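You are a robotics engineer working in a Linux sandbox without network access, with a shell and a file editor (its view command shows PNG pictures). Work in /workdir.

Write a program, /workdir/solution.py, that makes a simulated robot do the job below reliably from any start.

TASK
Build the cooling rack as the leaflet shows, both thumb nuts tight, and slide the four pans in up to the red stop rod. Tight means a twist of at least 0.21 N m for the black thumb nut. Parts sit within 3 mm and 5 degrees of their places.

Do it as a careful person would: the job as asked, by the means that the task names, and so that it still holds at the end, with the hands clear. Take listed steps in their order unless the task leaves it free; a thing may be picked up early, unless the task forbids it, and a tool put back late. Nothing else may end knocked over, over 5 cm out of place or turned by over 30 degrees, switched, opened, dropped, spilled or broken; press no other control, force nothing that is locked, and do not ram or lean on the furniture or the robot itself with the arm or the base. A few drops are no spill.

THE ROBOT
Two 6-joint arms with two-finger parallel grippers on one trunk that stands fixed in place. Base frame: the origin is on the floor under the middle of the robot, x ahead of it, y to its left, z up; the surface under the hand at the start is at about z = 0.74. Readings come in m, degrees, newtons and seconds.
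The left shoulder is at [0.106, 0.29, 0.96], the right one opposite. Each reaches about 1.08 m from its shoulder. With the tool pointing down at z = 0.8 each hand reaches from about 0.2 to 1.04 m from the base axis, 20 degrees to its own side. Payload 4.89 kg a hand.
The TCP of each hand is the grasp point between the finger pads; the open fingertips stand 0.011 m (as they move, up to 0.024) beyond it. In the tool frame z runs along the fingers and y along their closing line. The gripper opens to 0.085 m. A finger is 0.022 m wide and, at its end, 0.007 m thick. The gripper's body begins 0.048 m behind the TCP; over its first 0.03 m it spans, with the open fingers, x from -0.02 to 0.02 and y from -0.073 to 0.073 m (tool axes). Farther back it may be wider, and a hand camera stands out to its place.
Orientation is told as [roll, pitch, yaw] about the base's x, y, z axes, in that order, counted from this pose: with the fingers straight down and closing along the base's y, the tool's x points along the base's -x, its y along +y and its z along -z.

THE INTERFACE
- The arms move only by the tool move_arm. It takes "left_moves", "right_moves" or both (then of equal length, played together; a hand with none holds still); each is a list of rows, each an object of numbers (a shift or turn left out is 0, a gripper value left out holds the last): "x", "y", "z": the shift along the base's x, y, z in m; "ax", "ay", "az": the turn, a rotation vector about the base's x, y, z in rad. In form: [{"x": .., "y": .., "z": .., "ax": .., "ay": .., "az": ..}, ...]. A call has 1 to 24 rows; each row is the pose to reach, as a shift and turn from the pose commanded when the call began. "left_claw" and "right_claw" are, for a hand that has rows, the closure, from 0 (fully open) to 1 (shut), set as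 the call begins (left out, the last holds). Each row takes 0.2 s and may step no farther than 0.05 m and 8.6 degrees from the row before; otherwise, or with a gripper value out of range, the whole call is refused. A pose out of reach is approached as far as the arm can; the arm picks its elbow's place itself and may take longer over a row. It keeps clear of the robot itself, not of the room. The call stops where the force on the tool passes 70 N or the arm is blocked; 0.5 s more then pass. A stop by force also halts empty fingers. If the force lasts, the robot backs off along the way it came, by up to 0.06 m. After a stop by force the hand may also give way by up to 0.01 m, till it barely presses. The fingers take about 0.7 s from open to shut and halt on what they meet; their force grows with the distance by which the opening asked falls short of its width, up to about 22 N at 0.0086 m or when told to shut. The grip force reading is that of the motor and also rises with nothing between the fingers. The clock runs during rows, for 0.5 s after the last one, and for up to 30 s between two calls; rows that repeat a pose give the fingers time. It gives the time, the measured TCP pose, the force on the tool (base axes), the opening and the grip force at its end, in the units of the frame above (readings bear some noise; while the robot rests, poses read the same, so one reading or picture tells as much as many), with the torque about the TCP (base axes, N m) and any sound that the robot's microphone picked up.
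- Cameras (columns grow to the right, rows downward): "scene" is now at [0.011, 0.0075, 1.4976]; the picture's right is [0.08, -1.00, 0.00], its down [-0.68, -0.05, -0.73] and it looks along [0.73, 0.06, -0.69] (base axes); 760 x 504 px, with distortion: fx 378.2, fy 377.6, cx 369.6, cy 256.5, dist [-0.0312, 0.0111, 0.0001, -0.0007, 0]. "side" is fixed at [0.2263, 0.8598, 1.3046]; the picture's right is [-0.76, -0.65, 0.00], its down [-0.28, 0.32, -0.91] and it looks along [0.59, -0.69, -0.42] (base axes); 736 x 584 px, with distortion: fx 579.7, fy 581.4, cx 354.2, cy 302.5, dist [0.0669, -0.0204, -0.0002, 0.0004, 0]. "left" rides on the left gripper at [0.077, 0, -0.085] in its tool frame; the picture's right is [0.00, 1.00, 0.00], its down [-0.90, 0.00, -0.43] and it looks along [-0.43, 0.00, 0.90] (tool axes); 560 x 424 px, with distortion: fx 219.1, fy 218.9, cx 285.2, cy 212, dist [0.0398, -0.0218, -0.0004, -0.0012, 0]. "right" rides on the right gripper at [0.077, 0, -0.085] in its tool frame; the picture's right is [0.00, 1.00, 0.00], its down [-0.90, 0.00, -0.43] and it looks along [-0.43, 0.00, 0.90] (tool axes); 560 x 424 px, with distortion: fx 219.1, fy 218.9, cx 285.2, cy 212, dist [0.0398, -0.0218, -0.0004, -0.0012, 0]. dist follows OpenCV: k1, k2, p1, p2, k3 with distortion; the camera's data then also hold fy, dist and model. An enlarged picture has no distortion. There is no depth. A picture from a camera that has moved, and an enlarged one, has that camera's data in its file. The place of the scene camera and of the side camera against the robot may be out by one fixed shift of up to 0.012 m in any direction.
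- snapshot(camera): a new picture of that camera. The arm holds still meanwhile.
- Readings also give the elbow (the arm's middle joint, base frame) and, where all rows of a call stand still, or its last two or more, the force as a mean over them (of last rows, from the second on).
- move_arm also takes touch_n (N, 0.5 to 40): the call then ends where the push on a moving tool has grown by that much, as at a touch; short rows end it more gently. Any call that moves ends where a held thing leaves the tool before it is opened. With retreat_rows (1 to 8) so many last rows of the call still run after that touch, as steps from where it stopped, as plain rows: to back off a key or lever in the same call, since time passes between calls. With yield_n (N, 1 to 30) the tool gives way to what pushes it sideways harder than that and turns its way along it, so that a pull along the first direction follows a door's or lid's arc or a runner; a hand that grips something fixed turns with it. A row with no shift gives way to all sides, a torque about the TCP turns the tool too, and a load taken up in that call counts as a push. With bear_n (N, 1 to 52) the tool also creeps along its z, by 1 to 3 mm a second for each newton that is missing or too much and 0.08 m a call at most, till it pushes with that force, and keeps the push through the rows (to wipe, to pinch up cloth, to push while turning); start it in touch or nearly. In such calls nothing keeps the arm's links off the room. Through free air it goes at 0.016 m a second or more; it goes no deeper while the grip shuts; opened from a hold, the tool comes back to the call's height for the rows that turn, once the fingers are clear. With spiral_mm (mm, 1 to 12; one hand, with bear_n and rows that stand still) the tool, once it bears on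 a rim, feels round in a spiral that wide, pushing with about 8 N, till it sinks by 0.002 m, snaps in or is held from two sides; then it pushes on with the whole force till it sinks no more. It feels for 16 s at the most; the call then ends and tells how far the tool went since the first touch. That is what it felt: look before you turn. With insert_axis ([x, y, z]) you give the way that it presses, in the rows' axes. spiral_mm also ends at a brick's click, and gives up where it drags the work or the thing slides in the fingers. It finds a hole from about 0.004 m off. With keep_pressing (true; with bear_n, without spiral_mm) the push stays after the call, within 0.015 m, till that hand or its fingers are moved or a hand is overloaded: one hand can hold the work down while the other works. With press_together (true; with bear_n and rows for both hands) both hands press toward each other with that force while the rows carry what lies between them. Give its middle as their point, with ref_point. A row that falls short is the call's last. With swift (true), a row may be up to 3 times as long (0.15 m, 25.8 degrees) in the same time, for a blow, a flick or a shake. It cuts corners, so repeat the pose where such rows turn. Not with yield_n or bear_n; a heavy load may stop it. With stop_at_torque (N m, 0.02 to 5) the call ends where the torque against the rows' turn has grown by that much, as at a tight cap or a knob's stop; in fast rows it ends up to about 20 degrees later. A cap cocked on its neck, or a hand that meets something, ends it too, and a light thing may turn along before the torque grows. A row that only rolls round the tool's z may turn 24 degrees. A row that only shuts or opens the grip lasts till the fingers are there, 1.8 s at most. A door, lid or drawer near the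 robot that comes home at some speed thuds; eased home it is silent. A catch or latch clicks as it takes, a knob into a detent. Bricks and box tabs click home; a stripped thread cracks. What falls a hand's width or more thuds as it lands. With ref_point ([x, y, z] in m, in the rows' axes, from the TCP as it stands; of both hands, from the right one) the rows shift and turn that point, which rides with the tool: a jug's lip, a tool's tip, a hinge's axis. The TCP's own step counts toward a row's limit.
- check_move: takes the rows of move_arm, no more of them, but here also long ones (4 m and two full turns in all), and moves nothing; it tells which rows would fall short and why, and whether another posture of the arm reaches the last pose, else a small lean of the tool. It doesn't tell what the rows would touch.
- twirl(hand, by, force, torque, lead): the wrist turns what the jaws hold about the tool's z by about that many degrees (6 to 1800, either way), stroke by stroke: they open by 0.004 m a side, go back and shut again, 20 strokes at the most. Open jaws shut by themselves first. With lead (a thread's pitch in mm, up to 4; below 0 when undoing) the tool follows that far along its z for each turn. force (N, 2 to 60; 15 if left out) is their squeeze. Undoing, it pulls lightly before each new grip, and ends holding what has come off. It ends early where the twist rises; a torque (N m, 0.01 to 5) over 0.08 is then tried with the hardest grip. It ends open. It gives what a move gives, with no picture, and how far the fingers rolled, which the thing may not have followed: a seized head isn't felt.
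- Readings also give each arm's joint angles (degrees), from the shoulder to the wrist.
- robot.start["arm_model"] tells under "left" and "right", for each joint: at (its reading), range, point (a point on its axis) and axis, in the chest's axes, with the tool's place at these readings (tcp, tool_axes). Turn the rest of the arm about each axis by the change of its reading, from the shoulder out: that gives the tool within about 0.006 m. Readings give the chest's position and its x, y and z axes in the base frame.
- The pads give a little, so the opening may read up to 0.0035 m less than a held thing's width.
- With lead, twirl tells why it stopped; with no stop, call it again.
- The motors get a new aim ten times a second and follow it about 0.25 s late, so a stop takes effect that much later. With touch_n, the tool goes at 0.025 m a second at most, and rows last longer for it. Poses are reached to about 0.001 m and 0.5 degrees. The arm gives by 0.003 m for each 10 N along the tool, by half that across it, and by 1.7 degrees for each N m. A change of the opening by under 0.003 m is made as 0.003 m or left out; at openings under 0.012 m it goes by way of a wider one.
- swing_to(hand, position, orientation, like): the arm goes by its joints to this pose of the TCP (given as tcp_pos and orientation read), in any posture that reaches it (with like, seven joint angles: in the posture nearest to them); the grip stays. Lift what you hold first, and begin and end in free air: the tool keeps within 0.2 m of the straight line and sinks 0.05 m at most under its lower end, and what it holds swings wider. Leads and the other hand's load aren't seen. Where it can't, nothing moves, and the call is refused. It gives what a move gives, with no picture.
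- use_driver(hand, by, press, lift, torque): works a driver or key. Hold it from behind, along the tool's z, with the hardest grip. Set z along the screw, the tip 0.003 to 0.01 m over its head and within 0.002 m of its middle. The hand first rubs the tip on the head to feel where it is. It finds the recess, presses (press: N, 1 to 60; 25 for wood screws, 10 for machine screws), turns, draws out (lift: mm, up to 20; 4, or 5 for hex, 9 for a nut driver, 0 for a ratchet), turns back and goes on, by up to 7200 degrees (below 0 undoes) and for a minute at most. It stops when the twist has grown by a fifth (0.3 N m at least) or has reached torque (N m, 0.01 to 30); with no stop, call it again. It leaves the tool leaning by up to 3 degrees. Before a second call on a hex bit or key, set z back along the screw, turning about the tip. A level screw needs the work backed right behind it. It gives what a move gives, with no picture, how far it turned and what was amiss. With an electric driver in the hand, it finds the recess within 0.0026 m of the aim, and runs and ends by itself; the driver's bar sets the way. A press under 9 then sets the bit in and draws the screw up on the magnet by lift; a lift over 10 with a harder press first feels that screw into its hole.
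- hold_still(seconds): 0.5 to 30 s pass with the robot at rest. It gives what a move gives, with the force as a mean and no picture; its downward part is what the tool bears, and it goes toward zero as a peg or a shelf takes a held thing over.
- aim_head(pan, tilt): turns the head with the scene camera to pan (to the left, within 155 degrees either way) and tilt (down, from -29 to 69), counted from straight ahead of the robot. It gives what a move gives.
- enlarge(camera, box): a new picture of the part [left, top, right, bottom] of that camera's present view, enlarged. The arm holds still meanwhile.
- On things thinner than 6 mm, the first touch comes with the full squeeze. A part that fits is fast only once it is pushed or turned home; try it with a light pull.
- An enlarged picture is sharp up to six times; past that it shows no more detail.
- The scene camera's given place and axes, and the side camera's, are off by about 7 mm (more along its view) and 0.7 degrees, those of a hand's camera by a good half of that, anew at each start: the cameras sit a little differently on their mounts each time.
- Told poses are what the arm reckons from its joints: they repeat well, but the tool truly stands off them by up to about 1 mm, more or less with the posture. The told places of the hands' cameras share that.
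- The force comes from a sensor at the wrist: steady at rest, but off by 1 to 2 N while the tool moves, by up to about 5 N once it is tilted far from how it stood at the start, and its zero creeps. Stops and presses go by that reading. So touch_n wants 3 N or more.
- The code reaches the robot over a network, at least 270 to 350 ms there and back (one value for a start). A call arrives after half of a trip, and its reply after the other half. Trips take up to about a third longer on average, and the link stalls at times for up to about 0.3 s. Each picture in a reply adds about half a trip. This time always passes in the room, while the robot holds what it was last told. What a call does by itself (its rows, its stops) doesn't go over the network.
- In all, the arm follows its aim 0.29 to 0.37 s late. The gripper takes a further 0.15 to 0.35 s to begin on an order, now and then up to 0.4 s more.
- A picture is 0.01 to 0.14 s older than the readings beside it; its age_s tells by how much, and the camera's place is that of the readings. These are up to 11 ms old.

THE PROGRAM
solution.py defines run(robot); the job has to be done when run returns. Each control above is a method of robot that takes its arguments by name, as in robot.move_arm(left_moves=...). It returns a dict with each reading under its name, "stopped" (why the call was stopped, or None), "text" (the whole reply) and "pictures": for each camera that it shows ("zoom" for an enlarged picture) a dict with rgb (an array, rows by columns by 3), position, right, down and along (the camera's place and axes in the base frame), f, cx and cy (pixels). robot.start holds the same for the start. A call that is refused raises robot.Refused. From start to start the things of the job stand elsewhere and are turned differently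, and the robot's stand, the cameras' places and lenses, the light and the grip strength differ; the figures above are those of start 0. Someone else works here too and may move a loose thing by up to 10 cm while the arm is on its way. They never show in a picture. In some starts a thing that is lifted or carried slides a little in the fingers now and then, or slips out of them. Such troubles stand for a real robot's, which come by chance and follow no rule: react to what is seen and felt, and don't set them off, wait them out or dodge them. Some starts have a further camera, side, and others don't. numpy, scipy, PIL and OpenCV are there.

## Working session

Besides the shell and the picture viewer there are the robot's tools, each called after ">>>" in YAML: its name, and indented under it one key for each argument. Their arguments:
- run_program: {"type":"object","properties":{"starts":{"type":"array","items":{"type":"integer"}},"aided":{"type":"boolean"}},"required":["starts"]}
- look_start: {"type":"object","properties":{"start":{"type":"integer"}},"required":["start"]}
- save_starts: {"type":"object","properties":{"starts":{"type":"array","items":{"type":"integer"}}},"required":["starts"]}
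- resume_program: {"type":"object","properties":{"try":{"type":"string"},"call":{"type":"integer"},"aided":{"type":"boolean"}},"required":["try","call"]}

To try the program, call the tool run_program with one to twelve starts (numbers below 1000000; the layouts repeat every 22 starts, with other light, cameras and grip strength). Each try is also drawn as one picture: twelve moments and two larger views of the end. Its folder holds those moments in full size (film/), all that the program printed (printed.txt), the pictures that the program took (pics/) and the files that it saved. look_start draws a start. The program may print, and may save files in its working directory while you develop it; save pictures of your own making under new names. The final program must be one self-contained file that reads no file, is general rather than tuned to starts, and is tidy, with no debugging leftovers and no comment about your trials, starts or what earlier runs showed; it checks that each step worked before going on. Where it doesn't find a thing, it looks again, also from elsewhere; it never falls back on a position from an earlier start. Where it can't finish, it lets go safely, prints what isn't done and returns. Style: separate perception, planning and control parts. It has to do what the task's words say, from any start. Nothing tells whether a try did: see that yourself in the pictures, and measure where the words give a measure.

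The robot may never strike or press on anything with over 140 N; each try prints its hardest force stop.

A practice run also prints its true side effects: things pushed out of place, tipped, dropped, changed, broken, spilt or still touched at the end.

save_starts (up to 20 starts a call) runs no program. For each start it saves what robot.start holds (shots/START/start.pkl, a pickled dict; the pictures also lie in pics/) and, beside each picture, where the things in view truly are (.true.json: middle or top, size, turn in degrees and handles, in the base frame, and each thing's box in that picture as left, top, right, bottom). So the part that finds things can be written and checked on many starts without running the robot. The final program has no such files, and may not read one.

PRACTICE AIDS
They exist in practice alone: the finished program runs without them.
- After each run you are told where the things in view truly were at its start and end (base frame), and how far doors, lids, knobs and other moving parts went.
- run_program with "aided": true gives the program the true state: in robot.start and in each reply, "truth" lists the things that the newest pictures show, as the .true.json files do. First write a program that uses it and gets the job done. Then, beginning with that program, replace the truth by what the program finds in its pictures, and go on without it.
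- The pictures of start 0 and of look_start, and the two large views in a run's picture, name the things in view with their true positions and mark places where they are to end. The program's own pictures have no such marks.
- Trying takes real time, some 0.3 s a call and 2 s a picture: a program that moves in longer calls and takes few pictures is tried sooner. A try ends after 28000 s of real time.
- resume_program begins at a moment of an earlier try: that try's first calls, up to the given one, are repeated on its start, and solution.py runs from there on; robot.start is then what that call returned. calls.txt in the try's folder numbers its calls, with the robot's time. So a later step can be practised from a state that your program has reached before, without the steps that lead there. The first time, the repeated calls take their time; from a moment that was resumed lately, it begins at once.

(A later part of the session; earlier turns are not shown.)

```bash
cd /workdir && ls && wc -l src/* exp/trace.py
```

```text
build.sh
dev.py
ed.py
exp
lib.py
pics
runs
sheet.py
shots
solution.py
src
start0
t1.py
t2.py
t3.py
t4.py
t5.py
t6.py
t7.py
trace.txt
  117 src/00_geometry.py
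  296 src/01_shapes.py
   95 src/02_arm.py
  201 src/03_fitting.py
  198 src/04_finding.py
  314 src/05_planning.py
  114 src/06_rig.py
  361 src/07_skills.py
  174 src/08_job.py
   72 exp/trace.py
 1942 total
```

```bash
cd /workdir && cat src/00*.py src/01*.py src/02*.py
```

```text
"""Builds the cooling rack of the leaflet and slides the four pans in."""
import copy
import itertools
import math
from collections import namedtuple
from functools import cached_property

import cv2
import numpy as np
from scipy import ndimage
from scipy.optimize import least_squares
from scipy.spatial.distance import cdist
from scipy.spatial.transform import Rotation

# ======================================================================================
# Geometry: poses are 4 x 4 matrices, lengths are in metres, angles in degrees
# ======================================================================================

X, Y, Z = np.eye(3)
TOOL_DOWN = np.diag([-1.0, 1.0, -1.0, 1.0])


def unit(v):
    v = np.asarray(v, float)
    return v / np.maximum(np.linalg.norm(v, axis=-1, keepdims=True), 1e-12)


def norm(v):
    return float(np.linalg.norm(v))


def dots(a, b):
    return np.sum(a * b, axis=-1)


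def wrap(angle, period=360.0):
    return (angle + period / 2) % period - period / 2


def make_pose(rotation, position):
    pose = np.eye(4)
    pose[:3, :3], pose[:3, 3] = rotation, position
    return pose


def shift(x=0.0, y=0.0, z=0.0):
    return make_pose(np.eye(3), (x, y, z))


def turn(axis, angle):
    return make_pose(cv2.Rodrigues(unit(axis) * math.radians(angle))[0], 0.0)


def flat_pose(x, y, z, yaw=0.0):
    return shift(x, y, z) @ turn(Z, yaw)


def inverse(pose):
    return make_pose(pose[:3, :3].T, -pose[:3, :3].T @ pose[:3, 3])


def apply(pose, points):
    return np.asarray(points, float) @ pose[:3, :3].T + pose[:3, 3]


def apply_each(poses, points):
    return points @ poses[:, :3, :3].transpose(0, 2, 1) + poses[:, None, :3, 3]


def place(pose):
    return pose[:3, 3].copy()


def bearing(v):
    return math.degrees(math.atan2(v[1], v[0]))


def yaw_of(pose):
    return bearing(pose[:, 0])


def tilt_of(pose):
    return math.degrees(math.acos(np.clip(pose[2, 2], -1, 1)))


def nudged(pose, step):
    """The pose shifted by step[:3] and turned about its origin by the rotation vector step[3:]."""
    rotation = cv2.Rodrigues(np.asarray(step[3:], float))[0]
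    return make_pose(rotation @ pose[:3, :3], pose[:3, 3] + step[:3])


def difference(start, goal):
    """The step for which nudged(start, step) is the goal."""
    rotation = Rotation.from_matrix(goal[:3, :3] @ start[:3, :3].T).as_rotvec()
    return np.concatenate([goal[:3, 3] - start[:3, 3], rotation])


def gap(a, b):
    """Distance and angle between two poses."""
    step = difference(a, b)
    return norm(step[:3]), math.degrees(norm(step[3:]))


def close(a, b, distance, angle):
    return bool(np.all(np.less(gap(a, b), (distance, angle))))


def between(start, goal, step_m, step_deg):
    """Evenly spaced poses from just after the start up to the goal."""
    step = difference(start, goal)
    count = max(1, math.ceil(max(norm(step[:3]) / step_m, math.degrees(norm(step[3:])) / step_deg)))
    return [nudged(start, step * (k + 1) / count) for k in range(count)]


def tool_pose(position, heading=0.0, lean=0.0, roll=0.0):
    """Fingers point down, swung up by lean toward the heading; at roll 0 the camera trails them."""
    return shift(*position) @ turn(Z, heading) @ turn(Y, -lean) @ turn(Z, roll) @ TOOL_DOWN
# ======================================================================================
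# Models, part 1: the kit's parts and their places in the rack
# ======================================================================================

def spokes(count):
    angles = np.arange(count) * 2 * math.pi / count
    return np.column_stack([np.cos(angles), np.sin(angles), np.zeros(count)])


def box_corners(box):
    return np.array(list(itertools.product(*np.transpose(box))))


def box_distance(box, points):
    """Distance of points from a box (low and high corner); below zero inside it."""
    outside = np.array([np.maximum(box[0, k] - points[..., k], points[..., k] - box[1, k]) for k in range(3)])
    return np.sqrt(np.sum(np.maximum(outside, 0) ** 2, axis=0)) + np.minimum(outside.max(axis=0), 0)


class Shape:
    """Edges and hulls to look for in a picture, blocks that hide what lies behind them, solids to keep clear of."""

    def __init__(self, spacing=0.004):
        self.spacing = spacing
        self.points, self.tangents = np.zeros((0, 3)), np.zeros((0, 3))
        self.blocks, self.solids, self.hulls, self.posts = [], [], [], []

    def _add(self, points, tangents):
        self.points = np.vstack([self.points, points])
        self.tangents = np.vstack([self.tangents, np.broadcast_to(tangents, points.shape)])
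        return self

    def _spread(self, length):
        count = max(1, round(length / self.spacing))
        return (np.arange(count)[:, None] + 0.5) / count

    def line(self, a, b):
        a, b = np.array(a, float), np.array(b, float)
        return self._add(a + self._spread(norm(b - a)) * (b - a), unit(b - a))

    def loop(self, corners, z):
        for a, b in zip(corners, np.roll(corners, 1, axis=0)):
            self.line((*a, z), (*b, z))
        return self

    def circle(self, x, y, z, radius, count=20):
        return self._add((x, y, z) + radius * spokes(count), np.cross(Z, spokes(count)))

    def solid(self, xs, ys, zs):
        self.solids.append(np.sort([xs, ys, zs], axis=1).T)
        self.hulls.append(box_corners(self.solids[-1]))
        return self

    def block(self, xs, ys, zs):
        self.blocks.append(self.solid(xs, ys, zs).solids[-1])
        return self

    def box(self, xs, ys, zs, lower_edges=True):
        corners = [(xs[0], ys[0]), (xs[1], ys[0]), (xs[1], ys[1]), (xs[0], ys[1])]
        self.loop(corners, zs[1])
        if lower_edges:
            self.loop(corners, zs[0])
        for corner in corners:
            self.line((*corner, zs[0]), (*corner, zs[1]))
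        return self.block(xs, ys, zs)

    def drum(self, x, y, zs, radius):
        """An upright cylinder, of which no edges are looked for."""
        for boxes, half in ((self.blocks, 0.7 * radius), (self.solids, radius)):
            boxes.append(np.array([(x - half, y - half, zs[0]), (x + half, y + half, zs[1])]))
        self.hulls.append(np.vstack([(x, y, z) + radius * spokes(12) for z in zs]))
        return self

    def post(self, x, y, zs, radius):
        """An upright cylinder, of which the two flanks show."""
        self.posts.append(((x, y, zs[0]) + self._spread(zs[1] - zs[0]) * (zs[1] - zs[0]) * Z, radius))
        return self.drum(x, y, zs, radius)

    def include(self, other, pose):
        """Adds another shape, which stands upright and square in this one's axes."""
        self.posts += [(apply(pose, axis), radius) for axis, radius in other.posts]
        self.blocks += [np.sort(apply(pose, box), axis=0) for box in other.blocks]
        self.solids += [np.sort(apply(pose, box), axis=0) for box in other.solids]
        self.hulls += [apply(pose, hull) for hull in other.hulls]
        return self._add(apply(pose, other.points), other.tangents @ pose[:3, :3].T)

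    @cached_property
    def bounds(self):
        corners = np.vstack(self.solids)
        return np.array([corners.min(axis=0), corners.max(axis=0)])

    @cached_property
    def skin(self):
        """Points spread thinly over the solids."""
        points = np.vstack([list(itertools.product(*(np.linspace(a, b, 2 + int((b - a) / 0.02)) for a, b in box.T)))
                            for box in self.solids])
        return points[np.unique(np.floor(points / 0.008), axis=0, return_index=True)[1]]

    def edges(self, eye):
        """Points and directions of all edges, as seen from an eye in the shape's own axes."""
        points, tangents = [self.points], [self.tangents]
        for axis, radius in self.posts:
            aside = radius * unit(np.cross(Z, eye - axis[0]))
            points += [axis + aside, axis - aside]
            tangents.append(np.tile(Z, (2 * len(axis), 1)))
        return np.vstack(points), np.vstack(tangents)

    def hides(self, pose, eye, points):
        """Which of the points this shape, standing at the pose, hides from the eye."""
        back = inverse(pose)
        points = np.ascontiguousarray(apply(back, points).T)
        rays = apply(back, eye)[:, None] - points
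        rays = 1 / np.where(np.abs(rays) < 1e-9, 1e-9, rays)

        def pierced(box):
            a, b = (box[0, :, None] + 1e-4 - points) * rays, (box[1, :, None] - 1e-4 - points) * rays
            enter, leave = np.minimum(a, b).max(axis=0), np.maximum(a, b).min(axis=0)
            return (enter < leave) & (leave > 0) & (enter < 1)

        hidden = pierced(self.bounds)
        return np.any([pierced(box) for box in self.blocks], axis=0) if hidden.any() else hidden

    def distance(self, pose, points, reach):
        """How far the points are from the solids; beyond `reach` it is only a lower bound."""
        points = apply(inverse(pose), points)
        distances = box_distance(self.bounds, points)
        near = distances < reach
        if near.any():
            distances[near] = np.min([box_distance(box, points[near]) for box in self.solids], axis=0)
        return distances


TABLE_HEIGHT = 0.74
BASE_HEIGHT, HOLDER_HEIGHT = 0.020, 0.022
PEG_LENGTH, PEG_RADIUS = 0.015, 0.0045
FRAME_TOP, STUD_TOP = 0.185, 0.205
LEDGE_TOPS = [0.030 + 0.038 * level for level in range(4)]
ROD_TOP, ROD_RADIUS = 0.168, 0.006
BAR_PLATE, BAR_TOP = 0.008, 0.028
NUT_HEIGHT, NUT_RADIUS = 0.014, 0.014
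THREAD_LENGTH, THREAD_PITCH = 0.007, 0.0012
PAN_HEIGHT = 0.020
LEAFLET_HALF, LEAFLET_TOP = 0.213, np.array([0.151, 0.0, 0.264])


def rounded_corners(half_x, half_y, radius):
    signs = [(1, 1), (-1, 1), (-1, -1), (1, -1)]
    return [(sx * (half_x - radius) + radius * math.cos(angle), sy * (half_y - radius) + radius * math.sin(angle))
            for k, (sx, sy) in enumerate(signs) for angle in (k + np.arange(4) / 3) * math.pi / 2]


def base_shape():
    """Origin in the middle of the top face; the rod's hole lies toward +x."""
    shape = Shape().box((-0.082, 0.082), (-0.125, 0.125), (-BASE_HEIGHT, 0), lower_edges=False)
    for x, y in [(-0.06, 0.1), (-0.06, -0.1), (0.04, 0.1), (0.04, -0.1), (0.063, 0.0)]:
        shape.circle(x, y, 0, 0.005)
    return shape


def frame_shape():
    """Origin under the foot plate, midway between the pegs; the ledges point toward -y."""
    shape = Shape().box((-0.065, 0.065), (-0.022, 0.012), (0, 0.004))
    shape.box((-0.0548, 0.0548), (-0.0058, 0.0058), (0.1733, FRAME_TOP)).post(0, 0, (FRAME_TOP, STUD_TOP), 0.0028)
    for x in (-0.05, 0.05):
        shape.block((x - 0.0049, x + 0.0049), (-0.0049, 0.0049), (0.004, 0.1733))
        shape.drum(x, 0, (-PEG_LENGTH, 0), PEG_RADIUS)
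        for dx, dy in itertools.product((-0.0049, 0.0049), repeat=2):
            shape.line((x + dx, dy, 0.004), (x + dx, dy, 0.1733))
    for z in LEDGE_TOPS:
        shape.box((-0.065, 0.065), (-0.0242, -0.0025), (z - 0.0025, z))
        shape.box((-0.045, 0.045), (-0.005, -0.0025), (z, z + 0.012), lower_edges=False)
    return shape


def rod_shape():
    """Origin under the collar."""
    shape = Shape().post(0, 0, (0.004, ROD_TOP), ROD_RADIUS).circle(0, 0, 0.004, 0.013, 40)
    return shape.drum(0, 0, (0, 0.004), 0.013).drum(0, 0, (-PEG_LENGTH, 0), PEG_RADIUS)


def bar_shape():
    """Origin in the middle of the underside; the bar runs along y."""
    shape = Shape().box((-0.014, 0.014), (-0.116, 0.116), (0, BAR_PLATE))
    shape.block((-0.008, 0.008), (-0.045, 0.045), (BAR_PLATE, BAR_TOP))
    return shape.circle(0, 0.1, BAR_PLATE, 0.0037).circle(0, -0.1, BAR_PLATE, 0.0037)


def nut_shape():
    """Origin in the middle of the boss on its underside."""
    shape = Shape(0.0015).post(0, 0, (0.003, NUT_HEIGHT), NUT_RADIUS).drum(0, 0, (0, 0.003), 0.007)
    return shape.circle(0, 0, NUT_HEIGHT, NUT_RADIUS, 48).circle(0, 0, NUT_HEIGHT, 0.0032, 24)


def pan_shape():
    """Origin in the middle of the underside; the long sides run along y."""
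    shape = Shape().loop(rounded_corners(0.065, 0.092, 0.020), PAN_HEIGHT)
    shape.loop(rounded_corners(0.059, 0.086, 0.016), PAN_HEIGHT).loop(rounded_corners(0.051, 0.078, 0.012), 0.0018)
    for side in (-1, 1):
        shape.block((side * 0.059, side * 0.062), (-0.084, 0.084), (0, PAN_HEIGHT))
        shape.block((-0.057, 0.057), (side * 0.086, side * 0.089), (0, PAN_HEIGHT))
        shape.solid((side * 0.059, side * 0.065), (-0.08, 0.08), (0.017, PAN_HEIGHT))
        shape.solid((-0.053, 0.053), (side * 0.086, side * 0.092), (0.017, PAN_HEIGHT))
    return shape.block((-0.057, 0.057), (-0.084, 0.084), (0, 0.0018))


def holder_shape():
    """Origin in the middle of the top face; the rod's end lies toward -x."""
    return Shape().box((-0.11, 0.11), (-0.055, 0.055), (-HOLDER_HEIGHT, 0), lower_edges=False)


def leaflet_shape():
    """Origin in the middle of the lower edge; the sheet leans back toward +x."""
    shape, aside = Shape(0.01), LEAFLET_HALF * Y
    corners = [aside, -aside, LEAFLET_TOP - aside, LEAFLET_TOP + aside]
    for a, b in zip(corners, np.roll(corners, 1, axis=0)):
        shape.line(a, b)
    depth, _, height = LEAFLET_TOP
    for k in range(12):
        shape.solid((depth * k / 12, depth), (-LEAFLET_HALF, LEAFLET_HALF), (0, height * (k + 1) / 12))
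    return shape.block((depth * 0.95, depth), (0.01 - LEAFLET_HALF, LEAFLET_HALF - 0.01), (0, height * 0.9))


SHAPES = {"base": base_shape(), "frame": frame_shape(), "rod": rod_shape(), "bar": bar_shape(), "nut": nut_shape(),
          "pan": pan_shape(), "holder": holder_shape(), "leaflet": leaflet_shape()}

Seat = namedtuple("Seat", "name kind colour pose")

# The leaflet's steps in their order; the poses are in the base's axes.
SEATS = [Seat("left side frame", "frame", "dark", shift(-0.01, 0.1)),
         Seat("right side frame", "frame", "dark", shift(-0.01, -0.1) @ turn(Z, 180)),
         Seat("stop rod", "rod", "red", shift(0.063)),
         Seat("top bar", "bar", "wood", shift(-0.01, 0, FRAME_TOP)),
         Seat("right thumb nut", "nut", "dark", shift(-0.01, -0.1, FRAME_TOP + BAR_PLATE)),
         Seat("left thumb nut", "nut", "dark", shift(-0.01, 0.1, FRAME_TOP + BAR_PLATE)),
         Seat("lower black pan", "pan", "dark", shift(-0.0088, 0, LEDGE_TOPS[0])),
         Seat("lower silver pan", "pan", "pale", shift(-0.0088, 0, LEDGE_TOPS[1])),
         Seat("upper black pan", "pan", "dark", shift(-0.0088, 0, LEDGE_TOPS[2])),
         Seat("upper silver pan", "pan", "pale", shift(-0.0088, 0, LEDGE_TOPS[3]))]

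HOLDER_SLOTS = {"frame": [shift(0.035, -0.03), shift(0.035, 0.03)], "rod": [shift(-0.085, -0.005)]}


class Thing:
    """Something on the table. Its pose is None while it is not known where it is."""

    def __init__(self, kind, colour):
        self.kind, self.colour, self.shape = kind, colour, SHAPES[kind]
        self.pose = None
        self.carrier, self.slot = None, None

    @property
    def middle(self):
        return apply(self.pose, self.shape.bounds.mean(axis=0))


class World:
    """All that is known about the table and the things on it."""

    def __init__(self):
        self.table_z, self.table_outline = TABLE_HEIGHT, None
        self.base, self.holder, self.leaflet = Thing("base", "blue"), Thing("holder", "wood"), Thing("leaflet", "pale")
        self.parts = [Thing(seat.kind, seat.colour) for seat in SEATS]
        self.things = [self.leaflet, self.base, self.holder, *self.parts]
        for kind, slots in HOLDER_SLOTS.items():
            for part, slot in zip((part for part in self.parts if part.kind == kind), slots):
                part.carrier, part.slot = self.holder, slot

    def riders(self, carrier):
        return [part for part in self.parts if part.carrier is carrier]

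    def spare_parts(self, seat):
        """The parts that would suit the seat and are not in the rack yet."""
        return [part for part in self.parts
                if part.carrier is not self.base and (part.kind, part.colour) == (seat.kind, seat.colour)]

    def obstacles(self, *left_out):
        return [(thing.shape, thing.pose) for thing in self.things if thing.pose is not None and thing not in left_out]

    def surroundings(self, thing):
        return self.obstacles(thing, *self.riders(thing))

    def whole_shape(self, thing):
        """A thing and all that stands on it, as one shape."""
        shape = Shape().include(thing.shape, np.eye(4))
        for part in self.riders(thing):
            shape.include(part.shape, part.slot)
        return shape

    def put(self, thing, pose):
        thing.pose = pose
        for part in self.riders(thing):
            part.pose = None if pose is None else pose @ part.slot

    def from_edge(self, point):
        """How far a point lies inside the table's outline."""
        return cv2.pointPolygonTest(self.table_outline, (float(point[0]), float(point[1])), True)
# ======================================================================================
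# Models, part 2: the robot's hands and arms
# ======================================================================================

HANDS = ("left", "right")
SIDE = {"left": 1, "right": -1}
OTHER = {"left": "right", "right": "left"}
WIDEST_OPENING = 0.085
CAMERA_PLACE = np.array([0.077, 0.0, -0.085])


def tip_reach(opening):
    """How far the fingertips stand beyond the TCP; the fingers swing on links of 57 mm."""
    return 0.024 - 0.057 + math.sqrt(0.057 ** 2 - (opening / 2 - 0.006) ** 2)


def hand_balls(opening):
    """Balls (x, y, z, radius) that fill the hand, in the tool's axes."""
    pad, tip = opening / 2, tip_reach(opening)
    finger = [(x, pad + out, tip - back, radius)
              for xs, out, back, radius in [((-0.0075, 0, 0.0075), 0.0035, 0.0035, 0.004),
                                            ((-0.006, 0.006), 0.004, 0.012, 0.005),
                                            ((-0.005, 0.005), 0.007, 0.022, 0.007),
                                            ((-0.003, 0.003), 0.011, 0.036, 0.011),
                                            ((0,), 0.019, 0.052, 0.017)] for x in xs]
    finger += [(0, pad / 2 + 0.038, -0.053, 0.018), (0, 0.053, -0.078, 0.02), (0, 0.02, -0.07, 0.024)]
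    body = [(0, 0, z, 0.042) for z in (-0.115, -0.15, -0.19, -0.23, -0.26)]
    camera = [(0.082, 0, -0.096, 0.021), (0.053, 0, -0.11, 0.014), (-0.046, 0, -0.105, 0.02)]
    return np.array(finger + [(x, -y, z, radius) for x, y, z, radius in finger] + body + camera)


class Balls:
    """A set of balls as something that blocks a camera's view."""

    def __init__(self, balls):
        self.balls = balls

    def hides(self, pose, eye, points):
        centres, radii = apply(pose, self.balls[:, :3]) - eye, self.balls[:, 3] + 0.002
        apart = np.linalg.norm(centres, axis=1) > radii + 0.012
        centres, radii, rays = centres[apart], radii[apart], points - eye
        along = np.clip(rays @ centres.T / np.sum(rays ** 2, axis=1, keepdims=True), 0, 1)
        return np.any(np.linalg.norm(along[..., None] * rays[:, None] - centres, axis=2) < radii, axis=1)


Posture = namedtuple("Posture", "ease spin links")


class Arm:
    """One arm with its elbow up: a pan joint, three parallel hinges, a wrist bend and the tool's spin."""

    LINK_RADIUS = 0.055

    def __init__(self, hand, start):
        model = start["arm_model"][hand]
        pan, shoulder, _, elbow, wrist, knuckle, _ = np.array(model["point"])
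        hinge, spin_axis = np.array(model["axis"])[[1, 6]]
        to_tcp = model["tcp"] - knuckle
        self.root = pan + start["chest position"]
        self.upper, self.fore = norm(np.cross(elbow - shoulder, hinge)), norm(np.cross(wrist - elbow, hinge))
        self.aside = float((knuckle - pan) @ hinge)
        self.knuckle, self.tool = norm(np.cross(to_tcp, spin_axis)), abs(float(to_tcp @ spin_axis))
        self.limits = np.array(model["range"])

    def posture(self, poses):
        """For an array of tool poses: degrees to spare at the tightest joint, the spin, and balls along the links."""
        pointing, back = poses[:, :3, 2], -poses[:, :3, 0]
        flange = poses[:, :3, 3] - self.tool * pointing - self.root
        pan = np.arctan2(flange[:, 1], flange[:, 0]) - np.arcsin(
            np.clip(self.aside / np.linalg.norm(flange[:, :2], axis=1), -1, 1))
        ahead = np.column_stack([np.cos(pan), np.sin(pan), np.zeros(len(pan))])
        hinge = np.cross(Z, ahead)
        bend_axis = unit(np.cross(pointing, hinge))
        knuckle = flange - self.knuckle * bend_axis
        out, up = dots(knuckle, ahead), knuckle[:, 2]
        fold = np.arccos(np.clip((out ** 2 + up ** 2 - self.upper ** 2 - self.fore ** 2)
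                                 / (2 * self.upper * self.fore), -1, 1))
        lift = np.arctan2(out, up) - np.arctan2(self.fore * np.sin(fold), self.upper + self.fore * np.cos(fold))
        nod = lift + fold + np.arctan2(bend_axis[:, 2], dots(bend_axis, ahead))
        bend = np.arccos(np.clip(dots(pointing, hinge), -1, 1))
        spin = np.arctan2(dots(np.cross(bend_axis, back), pointing), dots(bend_axis, back))
        joints, limits = np.degrees([pan, lift, fold, nod, bend, spin]).T, self.limits[[0, 1, 3, 4, 5, 6]]
        ease = np.minimum(joints - limits[:, 0], limits[:, 1] - joints).min(axis=1)
        ease = np.minimum(ease, joints[:, 4] - 10)
        elbow = self.upper * (np.sin(lift)[:, None] * ahead + np.cos(lift)[:, None] * Z)
        wrist = knuckle - self.aside * hinge
        links = [knuckle, (knuckle + wrist) / 2, elbow + self.aside * hinge,
                 *(wrist + share * (elbow - wrist) for share in np.linspace(0, 1, 6))]
        return Posture(ease, joints[:, 5], np.stack(links, axis=1) + self.root)

    def balls(self, poses, links, opening):
        """Centres (for each pose) and radii of balls that fill the hand and the arm."""
        hand = hand_balls(opening)
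        return (np.concatenate([apply_each(poses, hand[:, :3]), links], axis=1),
                np.concatenate([hand[:, 3], np.full(links.shape[1], self.LINK_RADIUS)]))
```

```bash
cd /workdir && cat src/03*.py src/04*.py
```

```text
# ======================================================================================
# Perception, part 1: fitting a model's edges to pictures
# ======================================================================================

def camera_pose(picture):
    axes = np.column_stack([picture["right"], picture["down"], picture["along"]])
    return make_pose(Rotation.from_matrix(axes).as_matrix(), picture["position"])


class View:
    """A picture without distortion, with the told pose of its camera and the mounts' corrections."""

    def __init__(self, camera, picture, mounts):
        self.camera, self.mounts, self.screens = camera, mounts, []
        self.told = camera_pose(picture)
        self.focal = np.array([picture["f"], picture.get("fy", picture["f"])], float)
        self.centre = np.array([picture["cx"], picture["cy"]], float)
        self.rgb = np.ascontiguousarray(picture["rgb"])
        if picture.get("dist") is not None:
            matrix = np.array([[self.focal[0], 0, self.centre[0]], [0, self.focal[1], self.centre[1]], [0, 0, 1]])
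            self.rgb = cv2.undistort(self.rgb, matrix, np.asarray(picture["dist"], float))
        self.rgb = self.rgb.astype(np.float32)
        self.size = np.array(self.rgb.shape[1::-1])

    @property
    def pose(self):
        return self.told @ self.mounts[self.camera]

    def project(self, points):
        local = apply(inverse(self.pose), points)
        return self.centre + self.focal * local[..., :2] / np.maximum(local[..., 2:], 1e-4)

    def shows(self, pixels, border=3):
        return np.all((pixels >= border) & (pixels <= self.size - 1 - border), axis=-1)

    def colours(self, pixels):
        """The colours at a two-dimensional array of pixel places."""
        return cv2.remap(self.rgb, pixels.astype(np.float32), None, cv2.INTER_LINEAR, borderMode=cv2.BORDER_REPLICATE)

    def on_level(self, pixels, z):
        """Where the rays through the pixels meet the height z."""
        flat = (np.asarray(pixels, float) - self.centre) / self.focal
        rays = np.concatenate([flat, np.ones_like(flat[..., :1])], axis=-1) @ self.pose[:3, :3].T
        return place(self.pose) + rays * (z - self.pose[2, 3]) / rays[..., 2:]


def lever(pivot, origin):
    """Turns a small step about the pivot into the same motion, told as a step about the origin."""
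    matrix = np.eye(6)
    matrix[:3, 3:] = np.cross(np.eye(3), np.asarray(origin) - pivot).T
    return matrix


def freedom(pose, shifts, turns, about=None):
    """Columns of likely steps of a pose: shifts and turns along the axes of `about` (or its own)."""
    about = pose if about is None else about
    axes = np.kron(np.eye(2), about[:3, :3])
    return lever(place(about), place(pose)) @ axes @ np.diag([*shifts, *np.radians(turns)])


class EdgeScan:
    """How strongly a view changes across each visible edge of a shape, up to `reach` to either side."""

    def __init__(self, view, shape, pose, reach, screens=()):
        eye = place(view.pose)
        points, tangents = shape.edges(apply(inverse(pose), eye))
        points, tangents = apply(pose, points), tangents @ pose[:3, :3].T
        seen = view.shows(view.project(points))
        seen &= np.abs(np.sum(unit(points - eye) * tangents, axis=1)) < 0.97
        for screen, screen_pose in [(shape, pose), *screens, *view.screens]:
            seen[seen] = ~screen.hides(screen_pose, eye, points[seen])
        self.view, self.points, self.count = view, points[seen], int(seen.sum())
        if self.count:
            self._scan(tangents[seen], place(pose), reach)

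    def _scan(self, tangents, origin, reach):
        view, points = self.view, self.points
        self.pixels = view.project(points)
        along = unit(view.project(points + 1e-4 * tangents) - self.pixels)
        self.across = along[:, ::-1] * (1, -1)
        pull = np.column_stack([np.sum((view.project(points + 1e-5 * axis) - self.pixels) * self.across, axis=1)
                                for axis in (X, Y, Z)]) / 1e-5
        self.slopes = np.hstack([pull, np.cross(points - origin, pull)])
        self.scale = float(np.median(np.linalg.norm(pull, axis=1)))
        self.half = int(np.clip(reach * self.scale, 4, 150)) + 2
        offsets = np.arange(-self.half, self.half + 1)
        line = self.pixels[:, None] + offsets[None, :, None] * self.across[:, None]
        stride = float(np.clip(0.0006 * self.scale, 0.7, 1.5))
        profile = np.mean([view.colours(line + k * stride * along[:, None]) for k in range(-2, 3)], axis=0)
        change = np.linalg.norm(ndimage.gaussian_filter1d(profile, 1.0, axis=1, order=1, mode="nearest"), axis=2)
        self.change = change
        self.strength = change ** 2 / (change ** 2 + (1.5 + 0.02 * profile.mean(axis=2)) ** 2)

    def support(self, steps, blur):
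        """For each trial step of the pose, the mean edge strength found under the shape's edges."""
        width = max(0.7, blur * self.scale)
        table = ndimage.maximum_filter1d(self.strength, 2 * int(width / 2) + 1, axis=1)
        table = ndimage.gaussian_filter1d(table, width, axis=1, mode="nearest")
        table[:, [0, -1]] = table.mean()
        rows = np.arange(0, self.count, 1 + self.count // 400)
        columns = np.clip(np.rint(steps @ self.slopes[rows].T).astype(int) + self.half, 0, 2 * self.half)
        return table[rows, columns].mean(axis=1)

    def nearest(self, window):
        """For each edge, the offset in pixels of the picture's edge next to it, and that edge's strength."""
        change, rows = self.change, np.arange(self.count)
        peaks = (change[:, 1:-1] >= change[:, :-2]) & (change[:, 1:-1] > change[:, 2:])
        closeness = np.exp(-0.5 * (np.arange(1 - self.half, self.half) / max(1.5, window * self.scale)) ** 2)
        best = np.argmax(peaks * closeness * self.strength[:, 1:-1] * change[:, 1:-1] ** 0.3, axis=1)
        before, peak, after = (change[rows, best + k] for k in range(3))
        fraction = np.clip(0.5 * (after - before) / np.maximum(2 * peak - before - after, 1e-6), -0.5, 0.5)
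        return best + 1 + fraction - self.half, self.strength[rows, best + 1] * peaks[rows, best]

    def equations(self, window):
        """Normal equations for the step that lays the shape's edges on the picture's."""
        offsets, strength = self.nearest(window)
        weights = strength ** 2 / (1 + (offsets / max(0.8, 0.5 * window * self.scale)) ** 2) ** 2
        weights *= min(1.0, 150 / self.count)
        return (self.slopes.T * weights) @ self.slopes, (self.slopes.T * weights) @ offsets

    def matched(self):
        """How many of the edges have an edge of the picture right on them."""
        offsets, strength = self.nearest(0.0006)
        return int(np.sum((np.abs(offsets) < max(1.0, 0.0006 * self.scale)) & (strength > 0.4)))


# A measured pose, the share of the model's edges that bear it out, and how many were in view.
Fit = namedtuple("Fit", "pose share count")
FEWEST_EDGES = 8


def search_pose(view, shape, pose, spread, screens):
    """The best pose within the spread, by a narrowing random search."""
    moves = spread[:3].T[:, None] + np.cross(spread[3:].T[:, None], box_corners(shape.bounds) @ pose[:3, :3].T)
    extent = float(np.sqrt(np.sum(moves ** 2, axis=(0, 2)).max()))
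    scan = EdgeScan(view, shape, pose, 2.5 * extent, screens)
    if scan.count < FEWEST_EDGES:
        return pose
    random = np.random.default_rng(0)
    trials, blur = random.normal(size=(1500, 6)), extent / 4
    sizes = np.sqrt(np.mean(np.sum(moves ** 2, axis=2), axis=1))
    while True:
        score = scan.support(trials @ spread.T, blur)
        best = trials[np.argsort(0.002 * np.sum(trials ** 2, axis=1) - score)[:60]]
        if blur < 0.0004:
            return nudged(pose, spread @ best[0])
        trials = np.vstack([best, np.repeat(best, 15, axis=0)
                            + random.normal(size=(900, 6)) * np.minimum(0.5, blur / (sizes + 1e-9))])
        blur *= 0.7


def settle_pose(view, shape, pose, guess, spread, screens):
    """Least-squares fit, begun at the pose and drawn toward the guess where the picture leaves it open."""
    state = np.linalg.lstsq(spread, difference(guess, pose), rcond=None)[0]
    for window in (0.002, 0.0015, 0.001, 0.001, 0.0007, 0.0005, 0.0005):
        scan = EdgeScan(view, shape, pose, 2 * window, screens)
        if scan.count < FEWEST_EDGES:
            return Fit(pose, 0.0, scan.count)
        stiffness, pull = scan.equations(window)
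        state += np.linalg.solve(np.eye(6) + spread.T @ stiffness @ spread, spread.T @ pull - state)
        pose = nudged(guess, spread @ state)
    return Fit(pose, scan.matched() / scan.count, scan.count)


def fit_pose(view, shape, guess, spread, screens=()):
    """Where a shape stands, given a guess and the spread of the guess's error."""
    seeds = [guess, search_pose(view, shape, guess, spread, screens)]
    near, far = (settle_pose(view, shape, search_pose(view, shape, seed, spread / 4, screens), guess, spread, screens)
                 for seed in seeds)
    return far if far.share > near.share else near


# A shape with a guess of its pose and the spread of that guess. Each of its sightings is the told pose of a
# camera and the shape's pose in that camera's axes.
Landmark = namedtuple("Landmark", "shape guess spread sightings")


def best_mount(landmarks, doubt_m, doubt_deg):
    """The correction of a camera's told pose with which its sightings agree best with each other and the guesses.

    Also gives the landmarks' poses and how far, in metres, the sightings still disagree.
    """
    scales = np.repeat([doubt_m, math.radians(doubt_deg)], 3)
    seen = []
    for index, landmark in enumerate(landmarks):
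        corners = box_corners(landmark.shape.bounds)
        seen += [(index, corners, told, unit(apply(pose, corners))) for told, pose in landmark.sightings]

    def unpack(state):
        mount, *steps = state.reshape(-1, 6)
        return nudged(np.eye(4), scales * mount), [nudged(landmark.guess, landmark.spread @ step)
                                                   for landmark, step in zip(landmarks, steps)]

    def misses(state):
        mount, poses = unpack(state)
        return np.ravel([np.cross(apply(inverse(told @ mount) @ poses[index], corners), rays)
                         for index, corners, told, rays in seen])

    best = least_squares(lambda state: np.concatenate([misses(state) / 0.0003, state]),
                         np.zeros(6 + 6 * len(landmarks)), loss="soft_l1", f_scale=2).x
    return (*unpack(best), float(np.sqrt(np.mean(misses(best) ** 2))))
# ======================================================================================
# Perception, part 2: finding things on the table
# ======================================================================================

CELL = 0.003
GOOD_SHARE = 0.55

# The ways in which a thing can rest on a level top, each with the turns to try.
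RESTS = {"leaflet": [(np.eye(4), range(-30, 31, 5))],
         "base": [(shift(z=BASE_HEIGHT), range(-60, 61, 5))],
         "holder": [(shift(z=HOLDER_HEIGHT), range(-90, 90, 6))],
         "frame": [(shift(z=0.012) @ turn(X, -92), range(0, 360, 8)), (shift(z=0.0242) @ turn(X, 90), range(0, 360, 8))],
         "rod": [(shift(z=0.013) @ turn(Y, 92.4), range(0, 360, 5))],
         "bar": [(np.eye(4), range(0, 180, 5)), (shift(z=0.014) @ turn(Y, 90), range(0, 360, 5)),
                 (shift(z=BAR_TOP) @ turn(Y, 180), range(0, 180, 5))],
         "nut": [(np.eye(4), [0])],
         "pan": [(np.eye(4), range(0, 180, 6))]}


def level_grid(half, step):
    """Points on a level square round the origin; rows run along x and columns along y."""
    ticks = np.arange(-round(half / step), round(half / step) + 1) * step
    return ticks[:, None, None] * X + ticks[None, :, None] * Y


def colour_masks(view, table_z):
    """Sorts the pixels by colour. The table top serves as the reference, so the light's tint drops out."""
    logs = np.log(cv2.GaussianBlur(view.rgb, (0, 0), 1.0) + 4)
    tones = np.stack([logs[..., 0] - logs[..., 1], logs[..., 2] - logs[..., 1], logs[..., 1]], axis=-1)
    pixels = view.project((0.87, 0, table_z) + level_grid(0.25, 0.005) * (1, 2.4, 1))
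    columns, rows = pixels[view.shows(pixels)].astype(int).T
    samples = tones[rows, columns] if len(rows) else tones.reshape(-1, 3)
    samples = samples[samples[:, 2] >= np.percentile(samples[:, 2], 30)]
    table = np.median(samples[samples[:, 1] <= np.percentile(samples[:, 1], 60)], axis=0)
    red, blue, light = np.moveaxis(tones - table, -1, 0)
    grey = (blue > 0.33) & (red > -0.34) & (red < 0.04)
    return {"table": (np.abs(red) < 0.09) & (blue < 0.16) & (light > -0.7),
            "wood": (red + 0.25 * blue > 0.09) & (red > 0.04) & (red < 0.35) & (light > -1.3),
            "red": red > 0.45, "blue": red < -0.34, "dark": grey & (light < -0.15), "pale": grey & (light > -0.3)}


def paint(canvas, polygons):
    for polygon in polygons:
        cv2.fillConvexPoly(canvas, cv2.convexHull(np.rint(np.clip(polygon, -2e3, 2e3) * 16).astype(np.int32)), 1, shift=4)
    return canvas


def silhouette(view, shapes):
    """The pixels that the shapes, each at its pose, cover."""
    polygons = [view.project(apply(pose, hull)) for shape, pose in shapes for hull in shape.hulls]
    return paint(np.zeros(view.rgb.shape[:2], np.uint8), polygons) > 0


def table_outline(view, table_z):
    """The corners of the table top, or None if it is not in view."""
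    mask = cv2.morphologyEx(colour_masks(view, table_z)["table"].astype(np.uint8), cv2.MORPH_OPEN, np.ones((3, 3)))
    count, labels, stats, _ = cv2.connectedComponentsWithStats(mask)
    if count < 2 or stats[1:, 4].max() < 3000:
        return None
    large = 1 + np.flatnonzero(stats[1:, 4] > 0.05 * stats[1:, 4].max())
    spots = view.on_level(np.argwhere(np.isin(labels, large))[:, ::-1], table_z)
    return cv2.boxPoints(cv2.minAreaRect(spots[:, :2].astype(np.float32)))


def template(shape, pose, eye):
    """Weights for the map cells round the origin: plus where the shape covers them from the eye, minus beside it."""
    polygons = []
    for hull in shape.hulls:
        rays = apply(pose, hull) - eye
        polygons.append((eye - rays * eye[2] / rays[:, 2:])[:, 1::-1] / CELL)
    half = int(min(np.abs(np.vstack(polygons)).max(), 250)) + 7
    inside = paint(np.zeros((2 * half + 1,) * 2, np.uint8), [polygon + half for polygon in polygons])
    away = cv2.distanceTransform(1 - inside, cv2.DIST_L2, 3)
    beside = (away > 1.5) & (away < 5)
    return (inside / inside.sum() - 0.5 * beside / beside.sum()).astype(np.float32)


class Survey:
    """Brings the world up to date with some views: follows what has stayed and seeks what has not."""

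    def __init__(self, world, views, rough=False):
        self.world, self.views = world, views
        self.doubts = ((0.01, 0.007, 0.008), (0.8, 0.8, 2.5)) if rough else ((0.005, 0.005, 0.002), (0.4, 0.4, 2.5))
        self.masks = {view: colour_masks(view, world.table_z) for view in views}

    def update(self):
        known = [thing for thing in self.world.things if thing.carrier is None and thing.pose is not None]
        for thing in [thing for thing in known if not self.stays(thing)]:
            self.world.put(thing, None)
        self.seek_missing()

    def seek_missing(self):
        """The large things come first, so that what they cover is ruled out for the small ones."""
        world = self.world
        missing = [thing for thing in world.things if thing.carrier is None and thing.pose is None]
        for thing in sorted(missing, key=lambda thing: -norm(np.ptp(world.whole_shape(thing).bounds, axis=0))):
            world.put(thing, self.seek(thing))

    def best_view(self, shape, pose):
        points = apply(pose, shape.points)
        return max(self.views, key=lambda view: np.mean([view.shows(view.project(points), border) for border in (3, 40)]))

    def fit(self, thing, guess):
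        """The fit of a thing with its riders; it counts for nothing where the colour is wrong."""
        shape, screens = self.world.whole_shape(thing), self.world.surroundings(thing)
        view = self.best_view(shape, guess)
        about = shift(*apply(guess, shape.bounds.mean(axis=0)))
        fit = fit_pose(view, shape, guess, freedom(guess, *self.doubts, about), screens)
        covered = silhouette(view, [(shape, fit.pose)]) & ~silhouette(view, screens)
        if self.world.riders(thing) or not covered.any() or self.masks[view][thing.colour][covered].mean() > 0.35:
            return fit
        return fit._replace(share=0.0)

    def stays(self, thing):
        fit = self.fit(thing, thing.pose)
        if fit.count < 0.15 * len(thing.shape.points):
            return True
        if fit.share >= GOOD_SHARE and not close(fit.pose, thing.pose, 0.003, 1.5):
            self.world.put(thing, fit.pose)
        return fit.share >= GOOD_SHARE

    def evidence(self, view, thing):
        """For each pixel: 1 where the thing's colour shows, -1 where another does, 0 where nothing can be told."""
        world = self.world
        told = ~silhouette(view, world.surroundings(thing))
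        if thing.colour in ("dark", "wood"):
            edge = np.vstack([np.linspace(a, b, 30) for a, b in itertools.combinations(world.table_outline, 2)])
            edge = np.column_stack([edge, np.full(len(edge), world.table_z)])
            told &= paint(np.zeros(told.shape, np.uint8), [view.project(edge)]) > 0
        return (np.where(self.masks[view][thing.colour], 1, -1) * told).astype(np.float32)

    def matches(self, view, signs, shape, rest, yaws, z):
        """Scores and poses of the shape laid over each larger patch of its colour."""
        middle = apply(rest, shape.bounds.mean(axis=0))
        poses = [turn(Z, yaw) @ shift(*-middle[:2]) @ rest for yaw in yaws]
        _, _, stats, centres = cv2.connectedComponentsWithStats((cv2.blur(signs, (3, 3)) > 0.5).astype(np.uint8))
        for label in 1 + np.argsort(-stats[1:, 4])[:8]:
            spot = view.on_level(centres[label], z + middle[2]) - middle[2] * Z
            if self.world.from_edge(spot) < 0:
                continue
            eye = place(view.pose) - spot
            templates = [template(shape, pose, eye) for pose in poses]
            if stats[label, 4] < 0.15 * silhouette(view, [(shape, shift(*spot) @ poses[0])]).sum():
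                continue
            play = int(min(0.5 * stats[label, 2:4].max() * norm(eye) / view.focal[0], 0.15) / CELL) + 3
            half = play + max(len(weights) for weights in templates) // 2
            cells = view.project(spot + level_grid(half * CELL, CELL)).astype(np.float32)
            cells = cv2.remap(signs, cells, None, cv2.INTER_LINEAR)
            for pose, weights in zip(poses, templates):
                first = half - play - len(weights) // 2
                window = cells[first:len(cells) - first, first:len(cells) - first]
                _, score, _, (column, row) = cv2.minMaxLoc(cv2.matchTemplate(window, weights, cv2.TM_CCORR))
                yield score, shift(*spot) @ shift((row - play) * CELL, (column - play) * CELL) @ pose

    def guesses(self, thing, rests, z):
        """The likeliest poses of a thing that rests on the level z, by its colour and outline."""
        found, best = [], []
        for view in self.views:
            signs = self.evidence(view, thing)
            for rest, yaws in rests:
                found += self.matches(view, signs, thing.shape, rest, yaws, z)
        found.sort(key=lambda match: -match[0])
        for pose in [pose for score, pose in found if score > max(0.3, found[0][0] - 0.4)]:
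            if not any(close(pose, other, 0.02, 13) for other in best):
                best.append(pose)
        return best[:6]

    def seek(self, thing):
        if thing is self.world.holder and self.world.riders(thing):
            guesses = self.holder_guesses()
        else:
            guesses = self.guesses(thing, RESTS[thing.kind], self.world.table_z)
        fits = [self.fit(thing, guess) for guess in guesses]
        fits = [fit for fit in fits if fit.share >= GOOD_SHARE and fit.count >= 0.15 * len(thing.shape.points)]
        return max(fits, key=lambda fit: fit.share).pose if fits else None

    def holder_guesses(self):
        """The holder is mostly hidden by the frames, so it is found by the red rod that stands in it."""
        holder, rod = self.world.holder, Thing("rod", "red")

        def agreement(pose):
            view = self.best_view(holder.shape, pose)
            riders = silhouette(view, [(part.shape, pose @ part.slot) for part in self.world.riders(holder)])
            bare = silhouette(view, [(holder.shape, pose)]) & ~riders
            masks = self.masks[view]
            return (masks["wood"][bare].sum() - masks["table"][riders | bare].sum()) / max(1, bare.sum())

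        spots = self.guesses(rod, [(np.eye(4), [0])], self.world.table_z + HOLDER_HEIGHT)[:1]
        poses = [spot @ turn(Z, yaw) @ inverse(HOLDER_SLOTS["rod"][0]) for spot in spots for yaw in range(0, 360, 4)]
        return sorted(poses, key=agreement)[-5:]

    def landmark(self, thing):
        """A thing as these views show it, with the guess that it lies level on the table."""
        guess = flat_pose(*thing.pose[:2, 3], self.world.table_z, yaw_of(thing.pose)) @ RESTS[thing.kind][0][0]
        shape = self.world.whole_shape(thing)
        view = self.best_view(shape, thing.pose)
        return Landmark(shape, guess, freedom(guess, (0.1, 0.1, 0.0003), (0.02, 0.02, 10)),
                        [(view.told, inverse(view.pose) @ thing.pose)])
```

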